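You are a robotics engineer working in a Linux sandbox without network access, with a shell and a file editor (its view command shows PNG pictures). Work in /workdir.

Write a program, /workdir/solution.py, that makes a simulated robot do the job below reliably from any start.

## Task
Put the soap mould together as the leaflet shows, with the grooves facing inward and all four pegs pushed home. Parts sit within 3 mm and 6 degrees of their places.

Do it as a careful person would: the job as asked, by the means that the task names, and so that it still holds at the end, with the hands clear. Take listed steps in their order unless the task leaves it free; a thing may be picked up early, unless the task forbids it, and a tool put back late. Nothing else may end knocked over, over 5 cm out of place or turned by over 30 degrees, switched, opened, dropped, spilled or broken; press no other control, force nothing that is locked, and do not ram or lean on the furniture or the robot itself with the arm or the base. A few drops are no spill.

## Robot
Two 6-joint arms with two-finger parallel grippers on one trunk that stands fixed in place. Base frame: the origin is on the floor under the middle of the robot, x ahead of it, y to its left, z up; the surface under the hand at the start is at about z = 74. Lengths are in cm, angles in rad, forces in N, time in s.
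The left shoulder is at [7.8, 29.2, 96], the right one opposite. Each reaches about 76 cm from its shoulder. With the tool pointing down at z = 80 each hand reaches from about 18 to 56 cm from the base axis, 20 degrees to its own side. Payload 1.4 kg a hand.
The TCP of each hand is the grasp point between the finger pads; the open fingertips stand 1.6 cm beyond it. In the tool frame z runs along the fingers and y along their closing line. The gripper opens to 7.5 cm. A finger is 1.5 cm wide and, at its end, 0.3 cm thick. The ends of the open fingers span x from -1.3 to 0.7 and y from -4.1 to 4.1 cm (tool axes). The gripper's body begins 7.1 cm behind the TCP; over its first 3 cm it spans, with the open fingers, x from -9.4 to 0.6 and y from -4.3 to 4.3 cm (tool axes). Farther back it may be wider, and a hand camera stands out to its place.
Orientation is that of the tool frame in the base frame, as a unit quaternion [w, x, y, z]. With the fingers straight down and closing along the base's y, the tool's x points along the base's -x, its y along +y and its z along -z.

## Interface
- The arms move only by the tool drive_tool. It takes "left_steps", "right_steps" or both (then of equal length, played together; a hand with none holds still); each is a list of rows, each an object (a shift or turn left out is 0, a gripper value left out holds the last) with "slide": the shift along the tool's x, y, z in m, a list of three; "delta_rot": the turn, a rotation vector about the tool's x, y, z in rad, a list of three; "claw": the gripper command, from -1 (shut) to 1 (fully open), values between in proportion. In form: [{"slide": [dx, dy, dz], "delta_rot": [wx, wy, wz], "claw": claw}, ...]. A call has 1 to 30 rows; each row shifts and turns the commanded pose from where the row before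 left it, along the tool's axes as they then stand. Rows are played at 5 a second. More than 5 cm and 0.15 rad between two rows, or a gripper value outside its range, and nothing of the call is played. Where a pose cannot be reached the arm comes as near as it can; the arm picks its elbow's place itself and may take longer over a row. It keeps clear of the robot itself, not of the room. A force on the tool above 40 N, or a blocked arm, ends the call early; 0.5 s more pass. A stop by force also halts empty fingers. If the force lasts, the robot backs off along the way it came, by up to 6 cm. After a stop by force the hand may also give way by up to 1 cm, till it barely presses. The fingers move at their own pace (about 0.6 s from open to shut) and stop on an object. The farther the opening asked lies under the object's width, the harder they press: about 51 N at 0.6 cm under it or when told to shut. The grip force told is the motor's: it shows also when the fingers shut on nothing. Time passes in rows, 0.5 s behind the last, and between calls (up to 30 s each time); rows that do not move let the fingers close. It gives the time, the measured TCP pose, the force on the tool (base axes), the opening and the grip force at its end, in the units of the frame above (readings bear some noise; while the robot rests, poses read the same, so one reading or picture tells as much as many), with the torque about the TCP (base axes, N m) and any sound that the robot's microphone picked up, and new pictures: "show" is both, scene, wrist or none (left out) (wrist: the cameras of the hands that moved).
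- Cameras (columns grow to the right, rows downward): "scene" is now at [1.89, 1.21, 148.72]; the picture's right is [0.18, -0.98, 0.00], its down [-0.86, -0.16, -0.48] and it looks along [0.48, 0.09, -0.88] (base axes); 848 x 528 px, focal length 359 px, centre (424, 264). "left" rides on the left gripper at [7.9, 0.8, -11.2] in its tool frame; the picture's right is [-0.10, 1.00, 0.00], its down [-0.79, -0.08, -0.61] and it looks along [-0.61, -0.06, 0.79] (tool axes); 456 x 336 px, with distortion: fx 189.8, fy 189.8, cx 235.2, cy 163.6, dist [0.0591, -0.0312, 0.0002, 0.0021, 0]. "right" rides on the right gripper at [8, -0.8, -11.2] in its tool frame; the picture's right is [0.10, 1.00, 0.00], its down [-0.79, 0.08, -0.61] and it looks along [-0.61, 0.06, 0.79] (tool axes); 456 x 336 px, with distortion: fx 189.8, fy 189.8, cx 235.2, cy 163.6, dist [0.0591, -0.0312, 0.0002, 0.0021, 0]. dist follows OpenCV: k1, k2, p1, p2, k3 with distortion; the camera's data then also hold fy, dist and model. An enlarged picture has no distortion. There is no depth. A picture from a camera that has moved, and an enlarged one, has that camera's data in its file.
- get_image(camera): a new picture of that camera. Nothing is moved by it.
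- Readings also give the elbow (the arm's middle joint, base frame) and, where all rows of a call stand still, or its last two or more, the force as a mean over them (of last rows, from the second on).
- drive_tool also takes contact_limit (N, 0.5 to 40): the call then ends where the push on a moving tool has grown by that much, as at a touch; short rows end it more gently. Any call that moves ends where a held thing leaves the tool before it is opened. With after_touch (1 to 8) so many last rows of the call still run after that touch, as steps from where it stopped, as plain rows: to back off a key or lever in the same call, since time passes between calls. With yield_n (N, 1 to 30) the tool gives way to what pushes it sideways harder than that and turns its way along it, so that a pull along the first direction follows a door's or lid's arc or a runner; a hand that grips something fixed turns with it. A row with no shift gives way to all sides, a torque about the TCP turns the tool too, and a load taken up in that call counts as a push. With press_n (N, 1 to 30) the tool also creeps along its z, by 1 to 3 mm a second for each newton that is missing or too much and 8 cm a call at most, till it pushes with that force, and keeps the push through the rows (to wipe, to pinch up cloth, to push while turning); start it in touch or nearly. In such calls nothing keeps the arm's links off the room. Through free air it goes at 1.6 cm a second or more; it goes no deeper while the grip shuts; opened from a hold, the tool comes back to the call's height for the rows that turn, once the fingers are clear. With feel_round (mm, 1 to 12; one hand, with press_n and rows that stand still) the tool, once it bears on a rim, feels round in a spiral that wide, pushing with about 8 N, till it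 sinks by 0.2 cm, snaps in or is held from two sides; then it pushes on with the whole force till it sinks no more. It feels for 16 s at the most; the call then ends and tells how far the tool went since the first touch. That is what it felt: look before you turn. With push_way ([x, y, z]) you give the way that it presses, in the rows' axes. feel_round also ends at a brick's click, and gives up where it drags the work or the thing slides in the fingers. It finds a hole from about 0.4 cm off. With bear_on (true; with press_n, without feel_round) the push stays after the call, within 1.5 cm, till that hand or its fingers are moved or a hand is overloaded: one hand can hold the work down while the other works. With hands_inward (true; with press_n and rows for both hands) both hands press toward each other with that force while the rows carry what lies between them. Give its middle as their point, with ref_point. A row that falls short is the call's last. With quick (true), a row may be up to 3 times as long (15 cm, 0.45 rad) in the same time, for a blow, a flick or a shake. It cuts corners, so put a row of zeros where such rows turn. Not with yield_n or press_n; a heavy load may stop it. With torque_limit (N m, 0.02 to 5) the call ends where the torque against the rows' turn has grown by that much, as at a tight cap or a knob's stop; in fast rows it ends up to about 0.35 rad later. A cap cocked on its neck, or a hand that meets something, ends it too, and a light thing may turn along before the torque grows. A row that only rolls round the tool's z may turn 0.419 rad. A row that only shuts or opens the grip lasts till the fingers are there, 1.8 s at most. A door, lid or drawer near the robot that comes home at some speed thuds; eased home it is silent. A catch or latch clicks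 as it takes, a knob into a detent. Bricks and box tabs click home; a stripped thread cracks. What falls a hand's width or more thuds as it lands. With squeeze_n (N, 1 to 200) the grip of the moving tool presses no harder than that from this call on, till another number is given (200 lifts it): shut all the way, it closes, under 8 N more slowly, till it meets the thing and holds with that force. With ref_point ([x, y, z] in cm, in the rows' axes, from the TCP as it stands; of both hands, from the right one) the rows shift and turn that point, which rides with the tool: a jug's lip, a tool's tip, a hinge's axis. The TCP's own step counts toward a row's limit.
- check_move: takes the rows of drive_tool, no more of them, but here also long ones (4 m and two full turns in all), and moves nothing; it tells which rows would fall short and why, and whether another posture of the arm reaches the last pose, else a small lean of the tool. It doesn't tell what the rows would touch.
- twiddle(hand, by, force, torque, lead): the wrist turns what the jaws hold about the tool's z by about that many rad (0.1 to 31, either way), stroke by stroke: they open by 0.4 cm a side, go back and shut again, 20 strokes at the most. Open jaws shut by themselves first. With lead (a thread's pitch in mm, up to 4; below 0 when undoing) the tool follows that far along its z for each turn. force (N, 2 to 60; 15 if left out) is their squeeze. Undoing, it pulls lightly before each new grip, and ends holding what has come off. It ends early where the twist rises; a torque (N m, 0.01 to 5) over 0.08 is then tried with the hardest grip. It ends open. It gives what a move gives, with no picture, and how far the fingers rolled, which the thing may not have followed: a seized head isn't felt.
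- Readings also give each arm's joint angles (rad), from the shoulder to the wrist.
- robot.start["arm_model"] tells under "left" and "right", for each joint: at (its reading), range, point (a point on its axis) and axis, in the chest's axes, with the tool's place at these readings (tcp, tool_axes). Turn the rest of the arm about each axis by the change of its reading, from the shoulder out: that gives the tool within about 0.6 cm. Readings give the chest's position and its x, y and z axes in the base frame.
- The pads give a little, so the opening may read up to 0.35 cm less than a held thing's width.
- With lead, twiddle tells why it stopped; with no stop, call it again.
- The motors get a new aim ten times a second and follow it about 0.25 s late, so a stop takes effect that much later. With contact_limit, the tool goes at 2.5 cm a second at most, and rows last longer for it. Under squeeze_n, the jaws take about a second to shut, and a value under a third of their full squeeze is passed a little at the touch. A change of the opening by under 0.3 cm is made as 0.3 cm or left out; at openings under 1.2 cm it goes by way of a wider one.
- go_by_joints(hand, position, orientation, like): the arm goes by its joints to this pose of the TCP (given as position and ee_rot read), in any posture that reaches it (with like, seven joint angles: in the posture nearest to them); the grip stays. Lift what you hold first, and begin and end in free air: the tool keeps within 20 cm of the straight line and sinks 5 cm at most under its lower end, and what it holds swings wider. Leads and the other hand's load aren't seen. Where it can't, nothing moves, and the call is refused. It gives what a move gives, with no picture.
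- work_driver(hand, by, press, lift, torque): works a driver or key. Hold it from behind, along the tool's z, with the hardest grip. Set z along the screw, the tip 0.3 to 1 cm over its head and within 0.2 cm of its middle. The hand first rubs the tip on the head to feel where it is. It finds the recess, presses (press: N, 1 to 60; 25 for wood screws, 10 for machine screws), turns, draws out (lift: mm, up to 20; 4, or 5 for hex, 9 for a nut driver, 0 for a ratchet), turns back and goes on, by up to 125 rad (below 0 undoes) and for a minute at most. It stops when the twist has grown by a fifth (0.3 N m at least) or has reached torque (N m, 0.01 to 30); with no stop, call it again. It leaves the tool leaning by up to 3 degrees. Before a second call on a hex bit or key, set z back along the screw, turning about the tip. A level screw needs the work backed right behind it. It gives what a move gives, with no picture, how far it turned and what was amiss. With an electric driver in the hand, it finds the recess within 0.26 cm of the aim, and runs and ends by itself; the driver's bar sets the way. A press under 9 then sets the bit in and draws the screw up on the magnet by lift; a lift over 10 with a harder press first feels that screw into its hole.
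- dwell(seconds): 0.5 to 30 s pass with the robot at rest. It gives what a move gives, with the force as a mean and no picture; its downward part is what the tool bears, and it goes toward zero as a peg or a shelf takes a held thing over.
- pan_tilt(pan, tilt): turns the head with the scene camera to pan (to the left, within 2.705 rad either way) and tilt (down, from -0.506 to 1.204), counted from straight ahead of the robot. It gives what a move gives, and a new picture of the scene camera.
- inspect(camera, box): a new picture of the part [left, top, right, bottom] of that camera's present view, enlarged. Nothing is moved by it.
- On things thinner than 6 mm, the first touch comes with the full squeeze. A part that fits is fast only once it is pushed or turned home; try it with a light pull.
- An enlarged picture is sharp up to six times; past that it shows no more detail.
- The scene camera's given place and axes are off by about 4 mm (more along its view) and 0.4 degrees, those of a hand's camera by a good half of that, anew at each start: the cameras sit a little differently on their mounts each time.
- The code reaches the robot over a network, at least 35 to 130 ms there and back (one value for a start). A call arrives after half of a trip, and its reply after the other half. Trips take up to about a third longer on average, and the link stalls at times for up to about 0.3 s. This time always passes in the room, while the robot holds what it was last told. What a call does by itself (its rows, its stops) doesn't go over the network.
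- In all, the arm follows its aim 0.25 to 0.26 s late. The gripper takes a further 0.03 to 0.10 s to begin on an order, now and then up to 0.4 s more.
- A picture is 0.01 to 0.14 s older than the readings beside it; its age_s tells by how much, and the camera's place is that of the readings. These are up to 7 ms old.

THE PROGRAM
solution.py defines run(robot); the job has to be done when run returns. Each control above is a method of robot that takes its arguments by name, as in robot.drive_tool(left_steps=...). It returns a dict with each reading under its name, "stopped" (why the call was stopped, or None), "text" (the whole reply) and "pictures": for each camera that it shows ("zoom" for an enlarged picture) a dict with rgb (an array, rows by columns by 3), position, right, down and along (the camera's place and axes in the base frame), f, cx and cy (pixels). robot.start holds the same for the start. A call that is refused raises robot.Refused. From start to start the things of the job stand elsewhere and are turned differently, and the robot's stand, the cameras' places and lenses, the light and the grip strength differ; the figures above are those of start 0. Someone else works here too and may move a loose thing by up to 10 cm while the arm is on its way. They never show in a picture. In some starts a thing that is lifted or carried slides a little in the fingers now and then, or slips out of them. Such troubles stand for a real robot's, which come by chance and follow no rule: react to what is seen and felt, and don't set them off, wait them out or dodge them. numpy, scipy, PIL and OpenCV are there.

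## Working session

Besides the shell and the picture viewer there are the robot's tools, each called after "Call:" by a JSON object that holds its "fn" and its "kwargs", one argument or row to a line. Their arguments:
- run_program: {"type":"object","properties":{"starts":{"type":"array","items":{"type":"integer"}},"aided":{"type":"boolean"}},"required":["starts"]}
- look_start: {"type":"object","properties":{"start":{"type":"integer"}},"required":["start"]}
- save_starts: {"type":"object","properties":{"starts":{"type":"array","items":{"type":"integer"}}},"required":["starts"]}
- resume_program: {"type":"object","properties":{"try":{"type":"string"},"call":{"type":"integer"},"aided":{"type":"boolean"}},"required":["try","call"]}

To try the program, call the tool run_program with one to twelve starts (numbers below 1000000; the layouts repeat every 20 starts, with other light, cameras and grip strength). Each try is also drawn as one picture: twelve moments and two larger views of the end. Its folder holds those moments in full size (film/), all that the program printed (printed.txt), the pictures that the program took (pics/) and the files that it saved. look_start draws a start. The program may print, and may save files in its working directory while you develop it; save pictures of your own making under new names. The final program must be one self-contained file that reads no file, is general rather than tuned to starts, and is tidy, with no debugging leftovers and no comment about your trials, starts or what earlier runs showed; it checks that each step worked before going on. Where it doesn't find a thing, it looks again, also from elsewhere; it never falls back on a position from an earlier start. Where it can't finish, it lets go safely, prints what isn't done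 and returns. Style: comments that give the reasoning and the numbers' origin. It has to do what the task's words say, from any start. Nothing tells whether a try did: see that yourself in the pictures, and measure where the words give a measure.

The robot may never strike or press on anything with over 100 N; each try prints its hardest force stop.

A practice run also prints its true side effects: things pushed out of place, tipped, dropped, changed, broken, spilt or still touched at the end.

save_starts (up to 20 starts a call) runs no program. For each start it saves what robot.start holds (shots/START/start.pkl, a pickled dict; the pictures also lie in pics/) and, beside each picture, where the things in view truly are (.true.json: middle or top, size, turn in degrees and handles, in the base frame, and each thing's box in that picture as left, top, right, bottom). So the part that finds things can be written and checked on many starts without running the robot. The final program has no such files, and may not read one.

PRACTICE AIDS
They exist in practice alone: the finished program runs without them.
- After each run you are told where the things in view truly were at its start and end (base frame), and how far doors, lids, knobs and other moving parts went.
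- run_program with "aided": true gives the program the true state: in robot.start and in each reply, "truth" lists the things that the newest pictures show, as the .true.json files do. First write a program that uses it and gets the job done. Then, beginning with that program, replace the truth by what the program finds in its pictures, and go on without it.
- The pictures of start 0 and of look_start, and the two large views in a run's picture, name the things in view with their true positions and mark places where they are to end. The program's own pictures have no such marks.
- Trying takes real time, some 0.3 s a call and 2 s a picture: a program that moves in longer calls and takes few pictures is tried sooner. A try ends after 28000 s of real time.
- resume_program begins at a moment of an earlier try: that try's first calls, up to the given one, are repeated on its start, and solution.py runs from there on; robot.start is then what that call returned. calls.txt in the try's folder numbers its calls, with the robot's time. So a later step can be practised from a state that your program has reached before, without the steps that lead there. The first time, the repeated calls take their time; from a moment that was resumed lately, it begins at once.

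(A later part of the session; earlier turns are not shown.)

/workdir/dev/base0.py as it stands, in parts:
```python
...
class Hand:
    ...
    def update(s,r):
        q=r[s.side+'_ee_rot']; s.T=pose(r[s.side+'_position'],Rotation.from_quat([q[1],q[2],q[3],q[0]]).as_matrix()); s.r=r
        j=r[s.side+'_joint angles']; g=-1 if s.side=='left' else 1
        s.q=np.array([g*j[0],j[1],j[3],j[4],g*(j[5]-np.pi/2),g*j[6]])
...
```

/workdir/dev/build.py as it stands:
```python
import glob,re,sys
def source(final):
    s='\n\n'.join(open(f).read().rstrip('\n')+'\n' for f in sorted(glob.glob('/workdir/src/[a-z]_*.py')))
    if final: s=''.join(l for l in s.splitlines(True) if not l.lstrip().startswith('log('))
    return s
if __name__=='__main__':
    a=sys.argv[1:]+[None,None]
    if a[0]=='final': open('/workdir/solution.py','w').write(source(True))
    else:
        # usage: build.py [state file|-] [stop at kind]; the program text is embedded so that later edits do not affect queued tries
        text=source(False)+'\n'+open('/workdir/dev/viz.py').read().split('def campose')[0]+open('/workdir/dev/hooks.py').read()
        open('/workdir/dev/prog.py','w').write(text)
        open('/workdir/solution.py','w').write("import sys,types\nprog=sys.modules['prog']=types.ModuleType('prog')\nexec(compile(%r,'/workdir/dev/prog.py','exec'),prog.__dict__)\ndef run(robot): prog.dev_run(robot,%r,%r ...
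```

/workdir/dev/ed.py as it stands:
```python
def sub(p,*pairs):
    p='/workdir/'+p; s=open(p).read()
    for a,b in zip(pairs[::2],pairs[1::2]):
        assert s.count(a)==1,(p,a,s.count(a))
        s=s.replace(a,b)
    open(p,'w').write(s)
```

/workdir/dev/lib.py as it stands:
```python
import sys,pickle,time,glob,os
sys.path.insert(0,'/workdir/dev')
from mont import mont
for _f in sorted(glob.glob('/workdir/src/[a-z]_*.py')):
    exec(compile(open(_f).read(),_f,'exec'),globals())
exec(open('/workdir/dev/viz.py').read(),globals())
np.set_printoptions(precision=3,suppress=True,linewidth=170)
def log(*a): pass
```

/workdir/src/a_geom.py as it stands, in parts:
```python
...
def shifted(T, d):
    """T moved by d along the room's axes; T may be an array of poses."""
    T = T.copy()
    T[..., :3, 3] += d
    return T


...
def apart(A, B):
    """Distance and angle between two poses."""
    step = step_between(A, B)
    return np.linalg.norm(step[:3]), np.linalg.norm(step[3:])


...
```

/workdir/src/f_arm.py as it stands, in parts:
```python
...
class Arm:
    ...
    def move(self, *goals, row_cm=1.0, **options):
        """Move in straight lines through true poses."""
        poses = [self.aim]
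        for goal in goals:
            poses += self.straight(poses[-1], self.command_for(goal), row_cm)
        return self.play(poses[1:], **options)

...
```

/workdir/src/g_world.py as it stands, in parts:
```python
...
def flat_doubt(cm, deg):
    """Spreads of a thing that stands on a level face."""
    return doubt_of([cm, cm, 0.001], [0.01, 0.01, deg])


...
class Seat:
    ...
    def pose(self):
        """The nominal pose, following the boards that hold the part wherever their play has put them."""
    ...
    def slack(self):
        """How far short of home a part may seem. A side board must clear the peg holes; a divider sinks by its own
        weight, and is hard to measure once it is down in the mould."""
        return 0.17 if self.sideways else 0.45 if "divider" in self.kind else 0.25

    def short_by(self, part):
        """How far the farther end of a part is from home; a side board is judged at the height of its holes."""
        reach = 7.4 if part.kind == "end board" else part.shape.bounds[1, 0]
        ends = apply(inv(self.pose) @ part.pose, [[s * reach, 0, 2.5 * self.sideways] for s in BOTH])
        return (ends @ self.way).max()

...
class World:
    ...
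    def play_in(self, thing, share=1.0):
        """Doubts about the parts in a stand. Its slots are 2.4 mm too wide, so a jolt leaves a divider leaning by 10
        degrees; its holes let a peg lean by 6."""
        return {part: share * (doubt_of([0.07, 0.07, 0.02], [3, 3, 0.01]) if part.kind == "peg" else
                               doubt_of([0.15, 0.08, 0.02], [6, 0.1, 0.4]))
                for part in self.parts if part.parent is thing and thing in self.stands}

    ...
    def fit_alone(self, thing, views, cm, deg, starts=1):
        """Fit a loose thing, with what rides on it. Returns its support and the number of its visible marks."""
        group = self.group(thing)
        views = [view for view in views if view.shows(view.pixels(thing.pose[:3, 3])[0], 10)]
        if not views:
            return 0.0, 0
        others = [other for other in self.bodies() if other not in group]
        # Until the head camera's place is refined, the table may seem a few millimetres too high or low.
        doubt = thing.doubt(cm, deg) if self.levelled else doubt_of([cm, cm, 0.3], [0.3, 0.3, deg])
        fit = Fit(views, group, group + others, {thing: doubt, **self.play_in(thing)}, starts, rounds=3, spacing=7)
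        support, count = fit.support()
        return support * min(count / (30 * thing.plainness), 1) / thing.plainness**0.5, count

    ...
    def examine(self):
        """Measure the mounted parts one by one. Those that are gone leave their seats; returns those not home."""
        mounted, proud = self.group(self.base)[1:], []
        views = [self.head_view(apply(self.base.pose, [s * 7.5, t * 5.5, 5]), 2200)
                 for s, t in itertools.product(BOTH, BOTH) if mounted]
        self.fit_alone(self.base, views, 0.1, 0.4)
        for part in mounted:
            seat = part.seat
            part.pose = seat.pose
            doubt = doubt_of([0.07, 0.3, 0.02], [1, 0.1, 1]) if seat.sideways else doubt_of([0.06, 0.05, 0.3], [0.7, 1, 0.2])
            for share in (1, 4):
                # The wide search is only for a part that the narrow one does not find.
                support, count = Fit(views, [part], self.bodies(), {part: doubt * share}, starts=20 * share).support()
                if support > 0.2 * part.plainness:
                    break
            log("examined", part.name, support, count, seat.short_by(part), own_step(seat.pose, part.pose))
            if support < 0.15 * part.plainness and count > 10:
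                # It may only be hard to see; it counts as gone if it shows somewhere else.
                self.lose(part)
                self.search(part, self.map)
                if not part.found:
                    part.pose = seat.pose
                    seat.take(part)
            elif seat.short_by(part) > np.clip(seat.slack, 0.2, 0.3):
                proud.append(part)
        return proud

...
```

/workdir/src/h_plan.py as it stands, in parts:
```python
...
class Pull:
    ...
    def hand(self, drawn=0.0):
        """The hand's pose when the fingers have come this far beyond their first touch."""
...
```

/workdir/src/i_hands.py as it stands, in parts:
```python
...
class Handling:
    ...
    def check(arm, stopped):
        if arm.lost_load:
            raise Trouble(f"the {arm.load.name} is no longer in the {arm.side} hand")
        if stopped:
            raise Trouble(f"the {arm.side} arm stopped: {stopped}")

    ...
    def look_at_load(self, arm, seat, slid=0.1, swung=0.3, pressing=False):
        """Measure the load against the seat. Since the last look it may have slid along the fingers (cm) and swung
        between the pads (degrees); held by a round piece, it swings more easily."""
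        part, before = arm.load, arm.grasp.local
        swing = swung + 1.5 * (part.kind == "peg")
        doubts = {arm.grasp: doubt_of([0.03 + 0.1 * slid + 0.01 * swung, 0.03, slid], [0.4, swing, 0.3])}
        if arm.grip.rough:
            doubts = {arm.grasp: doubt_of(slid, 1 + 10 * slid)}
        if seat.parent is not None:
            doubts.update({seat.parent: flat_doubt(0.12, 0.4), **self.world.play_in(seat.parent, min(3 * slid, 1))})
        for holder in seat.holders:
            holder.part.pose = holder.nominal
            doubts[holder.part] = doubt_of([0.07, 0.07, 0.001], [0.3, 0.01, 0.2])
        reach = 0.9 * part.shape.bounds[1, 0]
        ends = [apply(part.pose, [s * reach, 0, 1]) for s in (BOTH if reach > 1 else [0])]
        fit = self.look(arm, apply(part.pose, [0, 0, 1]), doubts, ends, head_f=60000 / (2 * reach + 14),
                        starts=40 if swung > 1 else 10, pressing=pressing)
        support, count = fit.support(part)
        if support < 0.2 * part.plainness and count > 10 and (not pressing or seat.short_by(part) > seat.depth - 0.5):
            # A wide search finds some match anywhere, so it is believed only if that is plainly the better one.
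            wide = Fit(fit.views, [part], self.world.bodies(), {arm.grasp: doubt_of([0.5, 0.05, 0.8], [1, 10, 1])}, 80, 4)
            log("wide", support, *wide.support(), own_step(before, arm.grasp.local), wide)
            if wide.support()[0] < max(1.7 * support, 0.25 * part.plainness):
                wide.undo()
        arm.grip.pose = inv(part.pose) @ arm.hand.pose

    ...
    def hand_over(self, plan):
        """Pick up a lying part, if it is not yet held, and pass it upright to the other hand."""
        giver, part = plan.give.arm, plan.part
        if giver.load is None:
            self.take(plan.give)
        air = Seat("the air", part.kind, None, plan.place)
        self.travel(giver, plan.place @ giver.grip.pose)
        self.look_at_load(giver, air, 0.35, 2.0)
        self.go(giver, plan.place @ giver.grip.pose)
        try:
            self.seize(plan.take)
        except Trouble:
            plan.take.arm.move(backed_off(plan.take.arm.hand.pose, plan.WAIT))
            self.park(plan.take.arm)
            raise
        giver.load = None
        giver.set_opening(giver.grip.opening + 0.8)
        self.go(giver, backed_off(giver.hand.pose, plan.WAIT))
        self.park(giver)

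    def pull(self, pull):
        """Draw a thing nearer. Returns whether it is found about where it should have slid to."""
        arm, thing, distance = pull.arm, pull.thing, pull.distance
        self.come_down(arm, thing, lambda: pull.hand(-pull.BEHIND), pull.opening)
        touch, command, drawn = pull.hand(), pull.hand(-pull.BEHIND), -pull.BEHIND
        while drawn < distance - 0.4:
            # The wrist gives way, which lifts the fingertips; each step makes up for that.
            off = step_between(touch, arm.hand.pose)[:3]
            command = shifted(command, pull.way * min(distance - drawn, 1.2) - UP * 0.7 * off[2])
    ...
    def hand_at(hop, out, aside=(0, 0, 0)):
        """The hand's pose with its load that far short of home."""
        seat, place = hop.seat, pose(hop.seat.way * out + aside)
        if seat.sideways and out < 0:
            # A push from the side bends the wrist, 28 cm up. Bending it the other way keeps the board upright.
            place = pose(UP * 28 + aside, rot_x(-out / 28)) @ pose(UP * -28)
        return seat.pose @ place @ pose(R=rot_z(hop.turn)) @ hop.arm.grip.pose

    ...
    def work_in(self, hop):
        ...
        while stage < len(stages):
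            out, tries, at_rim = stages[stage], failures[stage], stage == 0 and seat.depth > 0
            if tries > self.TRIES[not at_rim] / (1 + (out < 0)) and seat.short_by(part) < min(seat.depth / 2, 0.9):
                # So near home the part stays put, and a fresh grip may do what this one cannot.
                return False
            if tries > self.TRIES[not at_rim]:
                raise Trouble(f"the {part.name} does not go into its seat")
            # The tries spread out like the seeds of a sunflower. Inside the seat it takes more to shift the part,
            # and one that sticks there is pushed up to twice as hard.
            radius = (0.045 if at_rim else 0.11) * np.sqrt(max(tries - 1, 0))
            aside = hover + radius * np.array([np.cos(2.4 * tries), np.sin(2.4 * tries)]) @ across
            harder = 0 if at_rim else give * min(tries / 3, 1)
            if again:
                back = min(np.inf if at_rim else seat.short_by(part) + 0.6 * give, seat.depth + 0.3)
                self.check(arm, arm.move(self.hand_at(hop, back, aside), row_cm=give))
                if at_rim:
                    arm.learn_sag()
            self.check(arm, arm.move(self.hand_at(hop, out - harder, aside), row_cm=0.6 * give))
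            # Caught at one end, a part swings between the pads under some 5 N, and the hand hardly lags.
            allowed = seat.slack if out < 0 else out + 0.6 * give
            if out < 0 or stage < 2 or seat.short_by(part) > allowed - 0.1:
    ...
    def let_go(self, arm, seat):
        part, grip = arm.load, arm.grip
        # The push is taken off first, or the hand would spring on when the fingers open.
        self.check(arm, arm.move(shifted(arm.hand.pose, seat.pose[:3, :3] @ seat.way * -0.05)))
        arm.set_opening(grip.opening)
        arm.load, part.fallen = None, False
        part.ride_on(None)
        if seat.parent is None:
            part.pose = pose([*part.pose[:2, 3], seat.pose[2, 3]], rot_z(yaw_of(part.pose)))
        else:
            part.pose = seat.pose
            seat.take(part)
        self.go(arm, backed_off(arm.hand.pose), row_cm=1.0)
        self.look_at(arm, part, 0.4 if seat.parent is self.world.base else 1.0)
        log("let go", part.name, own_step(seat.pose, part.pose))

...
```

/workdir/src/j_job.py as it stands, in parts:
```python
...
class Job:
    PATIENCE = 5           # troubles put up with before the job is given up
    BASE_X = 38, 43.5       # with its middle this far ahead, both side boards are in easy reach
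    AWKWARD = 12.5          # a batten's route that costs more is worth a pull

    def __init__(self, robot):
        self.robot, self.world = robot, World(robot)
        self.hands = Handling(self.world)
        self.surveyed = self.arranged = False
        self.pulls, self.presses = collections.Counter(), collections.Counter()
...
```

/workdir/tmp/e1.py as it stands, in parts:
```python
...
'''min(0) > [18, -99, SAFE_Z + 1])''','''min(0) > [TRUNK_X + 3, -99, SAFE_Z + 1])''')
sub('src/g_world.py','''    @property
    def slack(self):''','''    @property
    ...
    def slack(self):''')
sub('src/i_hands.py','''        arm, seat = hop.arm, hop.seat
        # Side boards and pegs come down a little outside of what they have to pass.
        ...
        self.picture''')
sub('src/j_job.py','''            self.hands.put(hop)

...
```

```bash
cd /workdir && cat dev/ed.py && python - <<'E'
import sys; sys.path.insert(0,'dev')
from ed import sub
sub('src/i_hands.py',
'''        except Trouble:
            if not arm.lost_load:
                arm.move(self.hand_at(hop, entry + 0.5))
            raise
        self.let_go(arm, seat)
        return home
''','''        except Trouble:
            if not arm.lost_load:
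                self.back_out(hop)
            raise
        self.let_go(arm, seat)
        return home

    def back_out(self, hop):
        """Draw the load clear of its seat. One that is well in, or does not come, is left there instead, for with
        it the hand would carry off half the mould."""
        arm, seat = hop.arm, hop.seat
        if seat.short_by(hop.part) > seat.depth / 2:
            stopped = arm.move(self.hand_at(hop, seat.depth + 0.8))
            if not stopped and apart(arm.aim, arm.reading)[0] < 1.0:
                return
        self.let_go(arm, seat)
''',
'''        self.check(arm, arm.move(shifted(arm.hand.pose, seat.pose[:3, :3] @ seat.way * -0.05)))
''','''        arm.move(shifted(arm.hand.pose, seat.pose[:3, :3] @ seat.way * -0.05))
''',
'''            # and one that sticks there is pushed up to twice as hard.
''','''            # and one that sticks there is pushed harder; from the side only a little, as the base slides at 5 N.
''',
'''            harder = 0 if at_rim else give * min(tries / 3, 1)
''','''            harder = 0 if at_rim else 0.55 * min(tries / 3, 1)
''',
'''            doubts.update({seat.parent: flat_doubt(0.12, 0.4), **self.world.play_in(seat.parent, min(3 * slid, 1))})
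''','''            shoved = 2.0 if pressing and seat.sideways else 1.0
            doubts[seat.parent] = flat_doubt(0.12 * shoved, 0.4 * shoved)
            doubts.update(self.world.play_in(seat.parent, min(3 * slid, 1)))
''')
sub('src/g_world.py',
'''        """How far short of home a part may seem. A side board must clear the peg holes; a divider sinks by its own
        weight, and is hard to measure once it is down in the mould."""
        return 0.17 if self.sideways else''','''        """How far short of home a part may seem. A side board must let the pegs' points into their holes; a divider
        sinks by its own weight, and is hard to measure once it is down in the mould."""
        return 0.22 if self.sideways else''',
'''        support, count = fit.support()
        return support * min''','''        # The base tells by itself, whatever has become of the parts on it.
        support, count = max(fit.support(), fit.support(thing)) if thing is self.base else fit.support()
        return support * min''')
E
grep -n "def fit_alone" -A16 src/g_world.py; cat dev/hooks.py
```

```text
def sub(p,*pairs):
    p='/workdir/'+p; s=open(p).read()
    for a,b in zip(pairs[::2],pairs[1::2]):
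        assert s.count(a)==1,(p,a,s.count(a))
        s=s.replace(a,b)
    open(p,'w').write(s)
224:    def fit_alone(self, thing, views, cm, deg, starts=1):
225-        """Fit a loose thing, with what rides on it. Returns its support and the number of its visible marks."""
226-        group = self.group(thing)
227-        views = [view for view in views if view.shows(view.pixels(thing.pose[:3, 3])[0], 10)]
228-        if not views:
229-            return 0.0, 0
230-        others = [other for other in self.bodies() if other not in group]
231-        # Until the head camera's place is refined, the table may seem a few millimetres too high or low.
232-        doubt = thing.doubt(cm, deg) if self.levelled else doubt_of([cm, cm, 0.3], [0.3, 0.3, deg])
233-        fit = Fit(views, group, group + others, {thing: doubt, **self.play_in(thing)}, starts, rounds=3, spacing=7)
234-        # The base tells by itself, whatever has become of the parts on it.
235-        support, count = max(fit.support(), fit.support(thing)) if thing is self.base else fit.support()
236-        return support * min(count / (30 * thing.plainness), 1) / thing.plainness**0.5, count
237-
238-    def overlaps(self, thing):
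239-        """Whether a thing in its present pose would be inside another one."""
240-        core = apply(thing.pose, thing.shape.bounds.mean(0) + np.outer(np.linspace(-0.3, 0.3, 7), [1, 0, 0])
# dev only: logging, picture saving and state saving, wrapped round the program's classes
import time as _time, pickle as _pickle, traceback as _tb, os as _os
_T0=_time.time(); _LOG=open('log.txt','w'); _N=[0]; _CALLS=[0]; _STOP=[None]; _PICS=[]
def _f(x):
    if isinstance(x,Fit): return _save(x)
    if isinstance(x,np.ndarray):
        if x.shape==(6,): return '['+' '.join(f'{v:5.2f}' for v in x[:3])+' |'+' '.join(f'{v:4.1f}' for v in x[3:]/DEG)+']'
        return '['+' '.join(f'{v:.2f}' for v in x.ravel())+']'
    if isinstance(x,(float,np.floating)): return f'{x:.2f}'
    return str(x)
class _Stop(BaseException): pass
class _P(_pickle.Pickler):
    def persistent_id(self,o):
        if isinstance(o,_Robot): return ('robot',)
        if isinstance(o,TableMap): return ('none',)
        if isinstance(o,Shape): return ('shape',next(k for k,v in _shapes().items() if v is o))
        if isinstance(o,np.ndarray) and o.ndim==3 and o.dtype==np.uint8: return ('rgb',o.shape)
def _shapes(): return {**SHAPES,**FINGERS,'palm':PALM,'w':WRIST,'f':FOREARM_LINK,'u':UPPER_LINK}
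def _load(path,robot):
    class U(_pickle.Unpickler):
        def persistent_load(self,p): return robot if p[0]=='robot' else None if p[0]=='none' else _shapes()[p[1]] if p[0]=='shape' else np.zeros(p[1],np.uint8) if p[0]=='rgb' else grips_for(p[1])[p[2]]
    return U(open(path,'rb') if isinstance(path,str) else path).load()
def log(*a):
    if len(a)==1 and isinstance(a[0],Job):
        _P(open(f'state_{_CALLS[0]}.pkl','wb')).dump(a[0]); a=('STATE',_CALLS[0],'open',[s.name for s in a[0].open_seats()][:1],len(a[0].open_seats()))
        print(f'{_time.time()-_T0:4.0f}',*map(_f,a),file=_LOG,flush=True)
        if _os.path.exists('/workdir/STOP') or _STOP[0] and a[3] and a[3][0].startswith(_STOP[0]): raise _Stop
        return
    print(f'{_time.time()-_T0:4.0f}',*map(_f,a),file=_LOG,flush=True)
def _save(fit):
    _N[0]+=1
    ims=[draw(m,1) for m in fit.marks]; H=max(i.shape[0] for i in ims); left=np.zeros((max(H,338*len(ims[:-1])),460,3),np.uint8)
    for j,i in enumerate(ims[:-1]): left[338*j:338*j+i.shape[0],:i.shape[1]]=i[:,:460]
    right=np.zeros((left.shape[0],852,3),np.uint8); right[:ims[-1].shape[0],:ims[-1].shape[1]]=ims[-1]
    cv2.imwrite(f'look{_N[0]:03d}.jpg',np.hstack([left,right])[:,:,::-1],[1,85])
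    return f'look {_N[0]}'
_look=Handling.look
def _look2(self,arm,middle,doubts,*a,**k):
    before={n:n.local for n in [arm.hand]+list(doubts)}; un=arm.unseen
    f=open(f'pre{_N[0]+1:03d}.pkl','wb'); _P(f).dump((self,arm,middle,doubts,a,k)); _PICS.clear()
    try: fit=_look(self,arm,middle,doubts,*a,**k)
    finally: _pickle.dump([{**p,'rgb':cv2.imencode('.jpg',p['rgb'],[1,95,cv2.IMWRITE_JPEG_SAMPLING_FACTOR,cv2.IMWRITE_JPEG_SAMPLING_FACTOR_444])[1]} for p in _PICS],f); f.close()
    first=next(iter(doubts),None); low=min([(fit.support(p)[0],p.name) for p in fit.parts if fit.support(p)[1]>40],default=(1,''))
    log('  ',fit,f'{arm.side[0]} un {un:.0f} sup',' '.join(f'{m.support().mean() if len(m.uv) else 0:.2f}' for m in fit.marks),f'low {low[0]:.2f}','hand',own_step(before[arm.hand],arm.hand.local),
        *([first.name,own_step(before[first],first.local),f'{fit.support(first if first in fit.parts else arm.load)[0]:.2f}' if first in fit.parts or arm.load else ''] if first else []))
    return fit
Handling.look=_look2
_play=Arm.play
def _play2(self,poses,opening=None,**k):
    r0=self.reading; s=_play(self,poses,opening,**k)
    log(f'   move {self.side[0]} {len(poses)}',*([f'open {opening:.1f}'] if opening is not None else []),f'gap {self.gap:.2f}','by',step_between(r0,poses[-1])[:3],'lag',step_between(poses[-1],self.reading),'F',self.force.round(0).astype(int).tolist(),s or '')
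    return s
Arm.play=_play2
# practice drops: dev/drops.json maps a start to {"stop": kind, "drops": [[kind, nth lift of that kind, rise, tilt, shift]]}
import json as _json
_CFG=_json.load(open('/workdir/dev/drops.json')).get(_os.getcwd().split('start')[-1],{}); _LIFTS=collections.Counter()
_take=Handling.take
def _take2(self,hop):
    _take(self,hop); _LIFTS[hop.part.kind]+=1; arm=hop.arm
    for kind,n,rise,tilt,shift in _CFG.get('drops',[]):
        if (kind,n)==(hop.part.kind,_LIFTS[kind]):
            T=arm.model.pose_at(self.raised(arm,arm.hand.pose,rise)); ax=hop.part.pose[:3,0] if kind!='peg' else arm.hand.pose[:3,1]
            arm.move(T,nudged(T,np.r_[shift,0,ax*tilt*DEG]),row_cm=2.5); log('DROP',hop.part.name)
            arm.set_opening(4); arm.set_opening(0); self.check(arm,None)
Handling.take=_take2
class _Robot:
    def __init__(s,r): s._r=r; s.start=r.start; s.Refused=r.Refused
    def __getattr__(s,n):
        def call(**k):
            _CALLS[0]+=1; r=getattr(s._r,n)(**k)
            if n=='inspect': _PICS.append(dict(r['pictures']['zoom']))
            for key in r:
                if any(w in key for w in ('sound','heard','microphone')): log('   SOUND',key,r[key])
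            return r
        return call
def dev_run(robot,resume,stop=None):
    R=_Robot(robot); _STOP[0]=stop or _CFG.get('stop')
    try:
        if resume:
            job=_load('/workdir/'+resume,R); _CALLS[0]=int(resume.split('_')[-1][:-4])
            _CFG.pop('drops',None)
        else: job=Job(R)
        job.run()
    except _Stop: print('stopped on purpose')
    except Exception: log(_tb.format_exc()); raise
    log('END',_CALLS[0])
```

```bash
cd /workdir && python - <<'E'
import sys; sys.path.insert(0,'dev')
from ed import sub
sub('src/j_job.py','PATIENCE = 5           #','PATIENCE = 12           #')
sub('src/g_world.py','np.clip(seat.slack, 0.2, 0.3)','min(seat.slack, 0.3)')
E
echo '{}' > dev/drops.json; python dev/build.py - && cd dev && time timeout 550 python ghost.py 3 8 2>&1 | tail -8 | cut -c1-200; df -h /workdir | tail -1
```

```text
== layout 3
Traceback (most recent call last):
  File "/workdir/dev/ghost.py", line 33, in <module>
    name,x,y,yaw,roll=a.split(','); p=next(p for p in W.parts if p.name==name); W.lose(p); p.found=p.fallen=True
    ^^^^^^^^^^^^^^^^^
ValueError: not enough values to unpack (expected 5, got 1)
/dev/vda        252G  3.9G   78G   5% /
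real	0m19.800s
user	0m21.920s
sys	0m2.092s
```

```bash
cd /workdir/dev && sed -n 1,40p ghost.py | cut -c1-200; time timeout 550 python ghost.py 3,8 2>&1 | tail -8 | cut -c1-200
```

```text
# dry run of the whole job with a perfect robot and blank pictures; catches slips in the control flow
import sys; sys.path.insert(0,'/workdir/dev')
import lib,traceback
from fake import *
lib._tb=traceback
def say(*a):
    if isinstance(a[0],str) and a[0].split()[0] in('HOP','HANDOVER','TROUBLE','SET','PRESS','PULL'): print(*[f'{x:.1f}' if isinstance(x,float) else x for x in a],flush=True)
lib.log=say
class Ghost(Fake):
    Refused=KeyError; blank=False; width={'left':0,'right':0}
    def __init__(s,k):
        super().__init__(k); s.r={k:v for k,v in s.start.items() if k!='pictures'}; s.r['stopped']=None
    def drive_tool(s,left_steps=None,right_steps=None,**k):
        side='left' if left_steps else 'right'; w,x,y,z=s.r[side+'_ee_rot']; T=pose(s.r[side+'_position'],Rotation.from_quat([x,y,z,w]).as_matrix())
        rows=left_steps or right_steps; assert len(rows)<=30
        for row in rows:
            assert np.linalg.norm(row['slide'])<=0.05 and np.linalg.norm(row['delta_rot'])<=0.15
            T=T@stepped(np.r_[np.array(row['slide'])*100,row['delta_rot']])
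            if joint_margin(joints_for(side,T),0.0)<-0.011: print('  out of reach',side,joints_for(side,T))
            if 'claw' in row: s.r[side+'_finger_gap']=max((row['claw']+1)/2*7.5,s.width[side]-0.05)
        x,y,z,w=Rotation.from_matrix(T[:3,:3]).as_quat(); s.r[side+'_ee_rot']=[w,x,y,z]; s.r[side+'_position']=T[:3,3]; return dict(s.r)
    def inspect(s,camera,box):
        if not s.blank: return super().inspect(camera,box)
        arm=next((a for a in s.J.world.arms if a.side==camera),None); T=s.J.world.head.pose if arm is None else arm.reading@arm.mount
        return {'pictures':{'zoom':dict(rgb=np.full((84,114,3),100,np.uint8),f=45,cx=57,cy=42,position=T[:3,3],right=T[:3,0],down=T[:3,1],along=T[:3,2])}}
Fit._round=(lambda f: lambda s,*a: None if G.blank else f(s,*a))(Fit._round)
Fit.support=(lambda f: lambda s,*a,**k: (0.6,100) if G.blank else f(s,*a,**k))(Fit.support)
def seize(s,hop,f=Handling.seize): G.width[hop.arm.side]=hop.grip.width; f(s,hop)
Handling.seize=seize
for k in map(int,sys.argv[1].split(',')):
    G=Ghost(k); G.J=J=Job(G); J.take_stock(); G.blank=True; W=J.world; W.survey=lambda:None; print('== layout',k)
    for a in sys.argv[2:]:
        name,x,y,yaw,roll=a.split(','); p=next(p for p in W.parts if p.name==name); W.lose(p); p.found=p.fallen=True
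        p.pose=Obstacles(W,[p]).rests(pose([float(x),float(y),80],rot_z(float(yaw)*DEG)@(rot_y if p.kind=='peg' else rot_x)(float(roll)*DEG)),p.shape,np.array([float(x),float(y),1e4]))[1]
    J.run()
HOP long divider 1 left at 0, heading 0, pitch 15 -> long divider at (0, -3) 4.0 1
HOP long divider 2 left at 0, heading 0, pitch 15 -> long divider at (0, 3) 4.1 1
HOP short divider 1 right at -1, heading 0, pitch 45 -> short divider at (7, 0) 7.1 1
HOP short divider 2 right at 0, heading 0, pitch 30 -> short divider at (2, 0) 5.0 1
HOP short divider 3 right at 0, heading 0, pitch 20 -> short divider at (-2, 0) 4.2 1
HOP short divider 4 right at 0, heading 0, pitch 10 -> short divider at (-7, 0) 4.0 1
HOP batten 1 left at 0, heading 0, pitch 15 -> batten at (0, -5) 4.0 1
HOP batten 2 left at 0, heading 0, pitch 25 -> batten at (0, 5) 4.5 1
real	1m31.246s
user	1m36.070s
sys	0m3.929s
```

Call:
{"fn": "run_program", "kwargs": {
  "starts": [63,70,71,72,73,74,75,76,77,78]
}}

```text
start 63: the program ran to its end; ended at 1016 s after 1119 calls; force stops 0; side effects: none; picture: runs/025_start63/film.png
truly, at the start (base frame, cm): soap mould base middle [44.7, 16.3, 74.9], turned -95.0 degrees; mould end board middle [38.5, -4.4, 77.6], turned 90.0 degrees; mould side board middle [43.9, 37.4, 76.5], turned 1.0 degrees; long divider middle [42.3, 47.1, 77.1], turned 0.0 degrees; top batten middle [62.1, 18.9, 74.6], turned 88.0 degrees; mould end board middle [40.1, -12.7, 77.6], turned 96.0 degrees; mould side board middle [47.0, 42.0, 76.5], turned 2.0 degrees; long divider middle [42.3, 51.3, 77.1], turned 0.0 degrees; top batten middle [45.0, 64.2, 74.6], turned 143.0 degrees; short divider middle [36.8, -21.4, 77.1], turned -68.0 degrees; mould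 peg middle [58.2, -10.9, 78.2], turned -88.0 degrees; short divider middle [38.1, -24.8, 77.1], turned -68.0 degrees; mould peg middle [58.4, -14.6, 78.2], turned -88.0 degrees; short divider middle [39.5, -28.3, 77.1], turned -68.0 degrees; mould peg middle [58.5, -18.3, 78.2], turned -88.0 degrees; short divider middle [40.9, -31.7, 77.1], turned -68.0 degrees
truly, at the end (base frame, cm): soap mould base middle [39.2, 16.5, 74.9], turned -94.0 degrees; mould end board middle [40.0, 29.4, 78.8], turned 86.0 degrees; mould side board middle [31.0, 17.1, 78.3], turned 86.0 degrees; long divider middle [41.7, 16.4, 78.3], turned -94.0 degrees; top batten middle [44.3, 16.2, 81.4], turned 86.0 degrees; mould end board middle [38.3, 3.7, 78.8], turned -94.0 degrees; mould side board middle [47.3, 16.1, 78.3], turned -94.0 degrees; long divider middle [36.6, 16.8, 78.3], turned -94.0 degrees; top batten middle [34.1, 16.9, 81.4], turned 86.0 degrees; short divider middle [38.6, 9.3, 78.3], turned -94.0 degrees; mould peg middle [49.3, 28.9, 79.5], turned -124.0 degrees; short divider middle [38.9, 14.2, 78.3], turned -94.0 degrees; mould peg middle [29.0, 4.4, 79.5], turned -19.0 degrees; short divider middle [39.6, 23.9, 78.3], turned -94.0 degrees; mould peg middle [47.6, 3.1, 79.5], turned -64.0 degrees; short divider middle [39.3, 19.0, 78.3], turned -94.0 degrees
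Trouble: the end board 1 is no longer in the left hand

start 70: the program ran to its end; ended at 869 s after 955 calls; force stops 0; side effects: none; picture: runs/025_start70/film.png
truly, at the start (base frame, cm): soap mould base middle [40.2, 10.8, 74.9], turned -92.0 degrees; mould end board middle [54.8, -11.1, 77.6], turned -87.0 degrees; mould side board middle [42.5, 33.2, 76.5], turned 1.0 degrees; long divider middle [49.3, 45.4, 77.1], turned 3.0 degrees; top batten middle [59.1, 12.3, 74.6], turned -91.0 degrees; mould end board middle [41.4, -16.8, 77.6], turned -90.0 degrees; mould side board middle [44.3, 39.2, 76.5], turned 0.0 degrees; long divider middle [49.1, 49.6, 77.1], turned 3.0 degrees; top batten middle [55.2, 61.8, 74.6], turned -173.0 degrees; short divider middle [42.5, -23.4, 77.1], turned -88.0 degrees; mould peg middle [61.2, -16.8, 78.2], turned -71.0 degrees; short divider middle [42.6, -27.1, 77.1], turned -88.0 degrees; mould peg middle [62.4, -20.3, 78.2], turned -71.0 degrees; short divider middle [42.7, -30.8, 77.1], turned -88.0 degrees; mould peg middle [63.6, -23.8, 78.2], turned -71.0 degrees; short divider middle [42.8, -34.5, 77.1], turned -88.0 degrees
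truly, at the end (base frame, cm): soap mould base middle [40.2, 10.8, 74.9], turned -92.0 degrees; mould end board middle [39.8, -2.1, 78.8], turned -92.0 degrees; mould side board middle [32.1, 11.1, 78.3], turned 88.0 degrees; long divider middle [42.8, 10.8, 78.3], turned -92.0 degrees; top batten middle [35.2, 11.0, 81.4], turned -92.0 degrees; mould end board middle [40.7, 23.7, 78.8], turned 88.0 degrees; mould side board middle [48.4, 10.6, 78.3], turned -92.0 degrees; long divider middle [37.7, 10.9, 78.3], turned -92.0 degrees; top batten middle [45.3, 10.7, 81.4], turned 88.0 degrees; short divider middle [40.0, 3.6, 78.3], turned -92.0 degrees; mould peg middle [50.0, 23.3, 79.5], turned 88.0 degrees; short divider middle [40.1, 8.5, 78.3], turned -92.0 degrees; mould peg middle [49.1, -2.4, 79.5], turned -91.0 degrees; short divider middle [40.4, 13.3, 78.3], turned -92.0 degrees; mould peg middle [31.4, 24.1, 79.5], turned -17.0 degrees; short divider middle [40.5, 18.2, 78.3], turned -92.0 degrees

start 71: the program ran to its end; ended at 817 s after 979 calls; force stops 0; side effects: none; picture: runs/025_start71/film.png
truly, at the start (base frame, cm): soap mould base middle [48.1, 24.7, 74.9], turned -92.0 degrees; mould end board middle [70.6, 17.1, 77.6], turned 175.0 degrees; mould side board middle [51.8, 47.1, 76.5], turned -175.0 degrees; long divider middle [44.9, 57.8, 77.1], turned -1.0 degrees; top batten middle [64.9, 13.0, 74.6], turned 94.0 degrees; mould end board middle [45.8, 1.9, 77.6], turned -98.0 degrees; mould side board middle [50.1, 52.5, 76.5], turned 1.0 degrees; long divider middle [45.0, 62.0, 77.1], turned -1.0 degrees; top batten middle [49.0, 74.1, 74.6], turned -23.0 degrees; short divider middle [44.6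, -10.3, 77.1], turned -103.0 degrees; mould peg middle [60.5, -5.2, 78.2], turned -102.0 degrees; short divider middle [43.7, -13.9, 77.1], turned -103.0 degrees; mould peg middle [59.7, -8.8, 78.2], turned -102.0 degrees; short divider middle [42.9, -17.5, 77.1], turned -103.0 degrees; mould peg middle [58.9, -12.5, 78.2], turned -102.0 degrees; short divider middle [42.0, -21.1, 77.1], turned -103.0 degrees
truly, at the end (base frame, cm): soap mould base middle [43.5, 25.1, 74.9], turned -92.0 degrees; mould end board middle [43.0, 12.2, 78.8], turned -92.0 degrees; mould side board middle [35.4, 25.4, 78.3], turned 87.0 degrees; long divider middle [46.1, 24.9, 78.3], turned -92.0 degrees; top batten middle [38.4, 25.3, 81.4], turned 88.0 degrees; mould end board middle [44.1, 37.9, 78.8], turned 88.0 degrees; mould side board middle [51.7, 24.6, 78.3], turned -93.0 degrees; long divider middle [41.0, 25.1, 78.3], turned -92.0 degrees; top batten middle [48.7, 24.9, 81.4], turned -93.0 degrees; short divider middle [43.3, 17.6, 78.3], turned -93.0 degrees; mould peg middle [53.3, 37.6, 79.5], turned -138.0 degrees; short divider middle [43.5, 22.5, 78.3], turned -93.0 degrees; mould peg middle [34.9, 38.3, 79.5], turned -107.0 degrees; short divider middle [43.7, 27.4, 78.3], turned -93.0 degrees; mould peg middle [33.7, 12.6, 79.5], turned -17.0 degrees; short divider middle [44.0, 32.4, 78.3], turned -93.0 degrees

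start 72: the program ran to its end; ended at 798 s after 901 calls; force stops 0; side effects: none; picture: runs/025_start72/film.png
truly, at the start (base frame, cm): soap mould base middle [45.5, 6.9, 74.9], turned -87.0 degrees; mould end board middle [56.8, -16.6, 77.6], turned 94.0 degrees; mould side board middle [48.2, 27.2, 76.5], turned 179.0 degrees; long divider middle [45.1, 36.2, 77.1], turned 6.0 degrees; top batten middle [64.0, 8.1, 74.6], turned -77.0 degrees; mould end board middle [50.0, -20.9, 77.6], turned -90.0 degrees; mould side board middle [51.0, 31.1, 76.5], turned 0.0 degrees; long divider middle [44.7, 40.4, 77.1], turned 6.0 degrees; top batten middle [49.2, 57.6, 74.6], turned -141.0 degrees; short divider middle [45.1, -31.5, 77.1], turned -123.0 degrees; mould peg middle [68.2, -23.7, 78.2], turned -105.0 degrees; short divider middle [43.1, -34.6, 77.1], turned -123.0 degrees; mould peg middle [67.3, -27.3, 78.2], turned -105.0 degrees; short divider middle [41.1, -37.7, 77.1], turned -123.0 degrees; mould peg middle [66.3, -30.8, 78.2], turned -105.0 degrees; short divider middle [39.1, -40.8, 77.1], turned -123.0 degrees
truly, at the end (base frame, cm): soap mould base middle [42.8, 6.4, 74.9], turned -86.0 degrees; mould end board middle [41.9, 19.3, 78.8], turned 94.0 degrees; mould side board middle [34.7, 5.9, 78.3], turned 94.0 degrees; long divider middle [40.2, 6.3, 78.3], turned -86.0 degrees; top batten middle [47.9, 6.7, 81.5], turned -86.0 degrees; mould end board middle [43.8, -6.4, 78.8], turned -86.0 degrees; mould side board middle [50.9, 7.0, 78.3], turned -86.0 degrees; long divider middle [45.3, 6.7, 78.3], turned -86.0 degrees; top batten middle [37.8, 6.0, 81.5], turned 94.0 degrees; short divider middle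 [43.2, -0.8, 78.3], turned -86.0 degrees; mould peg middle [53.1, -5.7, 79.5], turned -131.0 degrees; short divider middle [42.9, 4.0, 78.3], turned -86.0 degrees; mould peg middle [34.5, -7.1, 79.5], turned -11.0 degrees; short divider middle [42.6, 8.9, 78.3], turned -86.0 degrees; mould peg middle [32.6, 18.7, 79.5], turned -11.0 degrees; short divider middle [42.3, 13.8, 78.3], turned -86.0 degrees

start 73: the program ran to its end; ended at 933 s after 1054 calls; force stops 0; side effects: none; picture: runs/025_start73/film.png
truly, at the start (base frame, cm): soap mould base middle [40.5, 22.0, 74.9], turned 87.0 degrees; mould end board middle [53.6, 0.3, 77.6], turned -81.0 degrees; mould side board middle [48.2, 42.0, 76.5], turned 3.0 degrees; long divider middle [43.2, 53.8, 77.1], turned -1.0 degrees; top batten middle [62.2, 20.2, 74.6], turned -85.0 degrees; mould end board middle [37.8, -6.6, 77.6], turned -97.0 degrees; mould side board middle [45.8, 47.6, 76.5], turned -5.0 degrees; long divider middle [43.3, 58.0, 77.1], turned -1.0 degrees; top batten middle [54.3, 67.8, 74.6], turned 172.0 degrees; short divider middle [38.3, -15.4, 77.1], turned -93.0 degrees; mould peg middle [58.9, -7.1, 78.2], turned -121.0 degrees; short divider middle [38.1, -19.1, 77.1], turned -93.0 degrees; mould peg middle [57.0, -10.3, 78.2], turned -121.0 degrees; short divider middle [37.9, -22.8, 77.1], turned -93.0 degrees; mould peg middle [55.1, -13.5, 78.2], turned -121.0 degrees; short divider middle [37.8, -26.5, 77.1], turned -93.0 degrees
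truly, at the end (base frame, cm): soap mould base middle [39.2, 22.1, 74.9], turned 88.0 degrees; mould end board middle [38.7, 9.2, 78.8], turned -92.0 degrees; mould side board middle [47.4, 21.7, 78.3], turned -93.0 degrees; long divider middle [41.9, 22.0, 78.3], turned -92.0 degrees; top batten middle [44.4, 21.9, 81.4], turned -93.0 degrees; mould end board middle [39.8, 35.0, 78.8], turned 88.0 degrees; mould side board middle [31.2, 22.4, 78.3], turned 87.0 degrees; long divider middle [36.8, 22.2, 78.3], turned -92.0 degrees; top batten middle [34.2, 22.3, 81.4], turned 88.0 degrees; short divider middle [39.0, 14.7, 78.3], turned -93.0 degrees; mould peg middle [49.2, 34.5, 79.5], turned -152.0 degrees; short divider middle [39.2, 19.6, 78.3], turned 87.0 degrees; mould peg middle [30.6, 35.4, 79.5], turned -138.0 degrees; short divider middle [39.7, 29.4, 78.3], turned -93.0 degrees; mould peg middle [29.4, 9.5, 79.5], turned -48.0 degrees; short divider middle [39.5, 24.5, 78.3], turned -93.0 degrees
Trouble: the short divider 3 is no longer in the left hand

start 74: the program ran to its end; ended at 1030 s after 1076 calls; force stops 0; side effects: none; picture: runs/025_start74/film.png
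truly, at the start (base frame, cm): soap mould base middle [43.6, 20.7, 74.9], turned -101.0 degrees; mould end board middle [62.1, -10.2, 77.6], turned 13.0 degrees; mould side board middle [46.4, 42.3, 76.5], turned 0.0 degrees; long divider middle [46.6, 52.6, 77.1], turned 9.0 degrees; top batten middle [63.9, 24.3, 74.6], turned -100.0 degrees; mould end board middle [40.2, -4.4, 77.6], turned -92.0 degrees; mould side board middle [47.7, 46.9, 76.5], turned 0.0 degrees; long divider middle [45.9, 56.7, 77.1], turned 9.0 degrees; top batten middle [50.4, 69.1, 74.6], turned -24.0 degrees; short divider middle [35.1, -12.3, 77.1], turned -77.0 degrees; mould peg middle [52.4, -16.5, 78.2], turned -76.0 degrees; short divider middle [35.9, -15.9, 77.1], turned -77.0 degrees; mould peg middle [53.3, -20.1, 78.2], turned -76.0 degrees; short divider middle [36.8, -19.5, 77.1], turned -77.0 degrees; mould peg middle [54.2, -23.7, 78.2], turned -76.0 degrees; short divider middle [37.6, -23.1, 77.1], turned -77.0 degrees
truly, at the end (base frame, cm): soap mould base middle [40.0, 21.6, 74.9], turned -101.0 degrees; mould end board middle [37.6, 8.9, 78.8], turned -101.0 degrees; mould side board middle [32.1, 23.2, 78.3], turned 79.0 degrees; long divider middle [42.6, 21.1, 78.3], turned -101.0 degrees; top batten middle [35.1, 22.6, 81.4], turned 79.0 degrees; mould end board middle [42.6, 34.2, 78.8], turned 79.0 degrees; mould side board middle [48.1, 20.0, 78.3], turned -101.0 degrees; long divider middle [37.6, 22.1, 78.3], turned -101.0 degrees; top batten middle [45.1, 20.6, 81.4], turned -101.0 degrees; short divider middle [38.7, 14.4, 78.3], turned -101.0 degrees; mould peg middle [51.8, 32.5, 79.5], turned -101.0 degrees; short divider middle [39.7, 19.2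, 78.3], turned -101.0 degrees; mould peg middle [33.5, 36.1, 79.5], turned -161.0 degrees; short divider middle [41.5, 28.8, 78.3], turned -101.0 degrees; mould peg middle [28.5, 10.7, 79.5], turned 34.0 degrees; short divider middle [40.6, 24.0, 78.3], turned -101.0 degrees
Trouble: the batten 1 is no longer in the left hand

start 75: the program ran to its end; ended at 974 s after 1076 calls; force stops 1, the hardest at 43 N; side effects: none; picture: runs/025_start75/film.png
truly, at the start (base frame, cm): soap mould base middle [37.6, 24.2, 74.9], turned -91.0 degrees; mould end board middle [40.3, 2.0, 77.6], turned -106.0 degrees; mould side board middle [44.0, 43.3, 76.5], turned 0.0 degrees; long divider middle [42.1, 53.3, 77.1], turned -7.0 degrees; top batten middle [57.0, 16.2, 74.6], turned -83.0 degrees; mould end board middle [44.9, -6.1, 77.6], turned 98.0 degrees; mould side board middle [43.1, 47.6, 76.5], turned -3.0 degrees; long divider middle [42.6, 57.5, 77.1], turned -7.0 degrees; top batten middle [48.4, 69.8, 74.6], turned 178.0 degrees; short divider middle [33.2, -15.6, 77.1], turned -109.0 degrees; mould peg middle [49.6, -13.3, 78.2], turned -60.0 degrees; short divider middle [32.0, -19.1, 77.1], turned -109.0 degrees; mould peg middle [51.4, -16.6, 78.2], turned -60.0 degrees; short divider middle [30.8, -22.6, 77.1], turned -109.0 degrees; mould peg middle [53.3, -19.8, 78.2], turned -60.0 degrees; short divider middle [29.6, -26.1, 77.1], turned -109.0 degrees
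truly, at the end (base frame, cm): soap mould base middle [37.6, 24.2, 74.9], turned -91.0 degrees; mould end board middle [37.4, 11.4, 78.8], turned -91.0 degrees; mould side board middle [45.7, 24.1, 78.3], turned -91.0 degrees; long divider middle [40.1, 24.2, 78.3], turned -91.0 degrees; top batten middle [42.7, 24.2, 81.4], turned -91.0 degrees; mould end board middle [37.8, 37.2, 78.8], turned 89.0 degrees; mould side board middle [29.5, 24.5, 78.3], turned 89.0 degrees; long divider middle [35.0, 24.3, 78.3], turned -91.0 degrees; top batten middle [32.5, 24.4, 81.4], turned 89.0 degrees; short divider middle [37.5, 17.0, 78.3], turned -91.0 degrees; mould peg middle [47.2, 37.0, 79.5], turned -76.0 degrees; short divider middle [37.5, 21.9, 78.3], turned -91.0 degrees; mould peg middle [28.5, 37.4, 79.5], turned 59.0 degrees; short divider middle [37.7, 26.7, 78.3], turned -91.0 degrees; mould peg middle [28.1, 11.5, 79.5], turned 29.0 degrees; short divider middle [37.7, 31.6, 78.3], turned -91.0 degrees
Trouble: the left arm stopped: left hand out of reach, approached as far as the arm can
Trouble: the left arm stopped: left hand out of reach, approached as far as the arm can
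Trouble: the left arm stopped: stopped in row 6 (left hand): the force on the tool passed its limit at 43 N (the readings are from after the stop); the commanded pose is now the measured one
Trouble: the left arm stopped: left hand out of reach, approached as far as the arm can
Trouble: the left arm stopped: left hand out of reach, approached as far as the arm can

start 76: the program ran to its end; ended at 797 s after 846 calls; force stops 0; side effects: none; picture: runs/025_start76/film.png
truly, at the start (base frame, cm): soap mould base middle [41.8, 23.8, 74.9], turned -90.0 degrees; mould end board middle [39.5, 4.5, 77.6], turned -92.0 degrees; mould side board middle [39.0, 45.6, 76.5], turned -1.0 degrees; long divider middle [47.5, 56.9, 77.1], turned -9.0 degrees; top batten middle [58.0, 26.9, 74.6], turned -94.0 degrees; mould end board middle [38.6, -0.2, 77.6], turned -95.0 degrees; mould side board middle [40.7, 49.9, 76.5], turned -4.0 degrees; long divider middle [48.1, 61.0, 77.1], turned -9.0 degrees; top batten middle [49.3, 71.9, 74.6], turned -170.0 degrees; short divider middle [31.1, -6.4, 77.1], turned -86.0 degrees; mould peg middle [49.8, -7.0, 78.2], turned -79.0 degrees; short divider middle [31.3, -10.1, 77.1], turned -86.0 degrees; mould peg middle [50.5, -10.6, 78.2], turned -79.0 degrees; short divider middle [31.6, -13.8, 77.1], turned -86.0 degrees; mould peg middle [51.3, -14.2, 78.2], turned -79.0 degrees; short divider middle [31.8, -17.5, 77.1], turned -86.0 degrees
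truly, at the end (base frame, cm): soap mould base middle [41.8, 23.8, 74.9], turned -90.0 degrees; mould end board middle [41.8, 36.7, 78.8], turned 90.0 degrees; mould side board middle [33.7, 23.8, 78.3], turned 90.0 degrees; long divider middle [44.5, 23.9, 78.3], turned -90.0 degrees; top batten middle [47.0, 23.9, 81.4], turned 90.0 degrees; mould end board middle [41.9, 10.9, 78.8], turned -90.0 degrees; mould side board middle [50.0, 23.9, 78.3], turned -90.0 degrees; long divider middle [39.4, 23.9, 78.3], turned -90.0 degrees; top batten middle [36.8, 23.8, 81.4], turned 90.0 degrees; short divider middle [41.9, 21.4, 78.3], turned -90.0 degrees; mould peg middle [51.2, 10.9, 79.5], turned -120.0 degrees; short divider middle [41.9, 16.5, 78.3], turned -90.0 degrees; mould peg middle [51.1, 36.8, 79.5], turned -89.0 degrees; short divider middle [42.0, 26.3, 78.3], turned -90.0 degrees; mould peg middle [32.5, 36.7, 79.5], turned -75.0 degrees; short divider middle [41.9, 31.2, 78.3], turned -90.0 degrees
Trouble: the end board 1 is no longer in the left hand
Trouble: the end board 1 is no longer in the left hand

start 77: the program ran to its end; ended at 910 s after 974 calls; force stops 0; side effects: none; picture: runs/025_start77/film.png
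truly, at the start (base frame, cm): soap mould base middle [45.9, 12.2, 74.9], turned -90.0 degrees; mould end board middle [39.9, -17.0, 77.6], turned -90.0 degrees; mould side board middle [50.3, 32.6, 76.5], turned 3.0 degrees; long divider middle [51.7, 43.2, 77.1], turned 18.0 degrees; top batten middle [61.4, 4.2, 74.6], turned -94.0 degrees; mould end board middle [43.2, -43.1, 77.6], turned -75.0 degrees; mould side board middle [45.5, 36.5, 76.5], turned 0.0 degrees; long divider middle [50.4, 47.2, 77.1], turned 18.0 degrees; top batten middle [46.2, 62.8, 74.6], turned 142.0 degrees; short divider middle [40.0, -21.6, 77.1], turned -90.0 degrees; mould peg middle [63.8, -18.8, 78.2], turned -75.0 degrees; short divider middle [40.0, -25.3, 77.1], turned -90.0 degrees; mould peg middle [64.7, -22.4, 78.2], turned -75.0 degrees; short divider middle [40.0, -29.0, 77.1], turned -90.0 degrees; mould peg middle [65.7, -26.0, 78.2], turned -75.0 degrees; short divider middle [40.0, -32.7, 77.1], turned -90.0 degrees
truly, at the end (base frame, cm): soap mould base middle [39.9, 11.9, 74.9], turned -90.0 degrees; mould end board middle [39.9, 24.8, 78.8], turned 90.0 degrees; mould side board middle [48.1, 12.0, 78.3], turned -90.0 degrees; long divider middle [42.6, 11.9, 78.3], turned -90.0 degrees; top batten middle [35.0, 11.9, 81.4], turned -90.0 degrees; mould end board middle [40.1, -1.0, 78.8], turned -90.0 degrees; mould side board middle [31.8, 11.9, 78.3], turned 90.0 degrees; long divider middle [37.5, 11.9, 78.3], turned -90.0 degrees; top batten middle [45.0, 11.9, 81.5], turned 90.0 degrees; short divider middle [40.0, 4.6, 78.3], turned -90.0 degrees; mould peg middle [49.2, 24.7, 79.5], turned 46.0 degrees; short divider middle [40.0, 9.5, 78.3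], turned -90.0 degrees; mould peg middle [49.3, -1.0, 79.5], turned -90.0 degrees; short divider middle [40.1, 14.4, 78.3], turned -90.0 degrees; mould peg middle [30.6, 24.7, 79.5], turned -29.0 degrees; short divider middle [39.9, 19.2, 78.3], turned -90.0 degrees

start 78: the program ran to its end; ended at 919 s after 1046 calls; force stops 0; side effects: none; picture: runs/025_start78/film.png
truly, at the start (base frame, cm): soap mould base middle [43.5, 4.8, 74.9], turned -110.0 degrees; mould end board middle [74.1, -32.9, 77.6], turned -36.0 degrees; mould side board middle [42.7, 28.9, 76.5], turned 0.0 degrees; long divider middle [41.5, 34.2, 77.1], turned 9.0 degrees; top batten middle [63.7, 0.0, 74.6], turned 94.0 degrees; mould end board middle [39.6, -18.9, 77.6], turned -82.0 degrees; mould side board middle [46.7, 55.5, 76.5], turned -173.0 degrees; long divider middle [40.9, 38.3, 77.1], turned 9.0 degrees; top batten middle [49.0, 48.4, 74.6], turned 7.0 degrees; short divider middle [39.9, -29.3, 77.1], turned -104.0 degrees; mould peg middle [55.4, -29.3, 78.2], turned -66.0 degrees; short divider middle [39.0, -32.9, 77.1], turned -104.0 degrees; mould peg middle [57.0, -32.6, 78.2], turned -66.0 degrees; short divider middle [38.2, -36.5, 77.1], turned -104.0 degrees; mould peg middle [58.5, -36.0, 78.2], turned -66.0 degrees; short divider middle [37.3, -40.1, 77.1], turned -104.0 degrees
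truly, at the end (base frame, cm): soap mould base middle [42.5, 5.2, 74.9], turned -110.0 degrees; mould end board middle [38.2, -6.9, 78.8], turned -110.0 degrees; mould side board middle [34.9, 8.0, 78.3], turned 70.0 degrees; long divider middle [44.9, 4.3, 78.3], turned -110.0 degrees; top batten middle [37.8, 6.9, 81.4], turned 70.0 degrees; mould end board middle [47.0, 17.3, 78.8], turned 70.0 degrees; mould side board middle [50.2, 2.4, 78.3], turned -110.0 degrees; long divider middle [40.2, 6.1, 78.3], turned -110.0 degrees; top batten middle [47.4, 3.5, 81.4], turned -110.0 degrees; short divider middle [40.1, -1.8, 78.3], turned -110.0 degrees; mould peg middle [46.9, -10.1, 79.5], turned -95.0 degrees; short divider middle [41.7, 2.9, 78.3], turned -110.0 degrees; mould peg middle [29.4, -3.7, 79.5], turned 10.0 degrees; short divider middle [43.4, 7.6, 78.3], turned -110.0 degrees; mould peg middle [38.2, 20.5, 79.5], turned 55.0 degrees; short divider middle [45.1, 12.1, 78.3], turned -110.0 degrees
```

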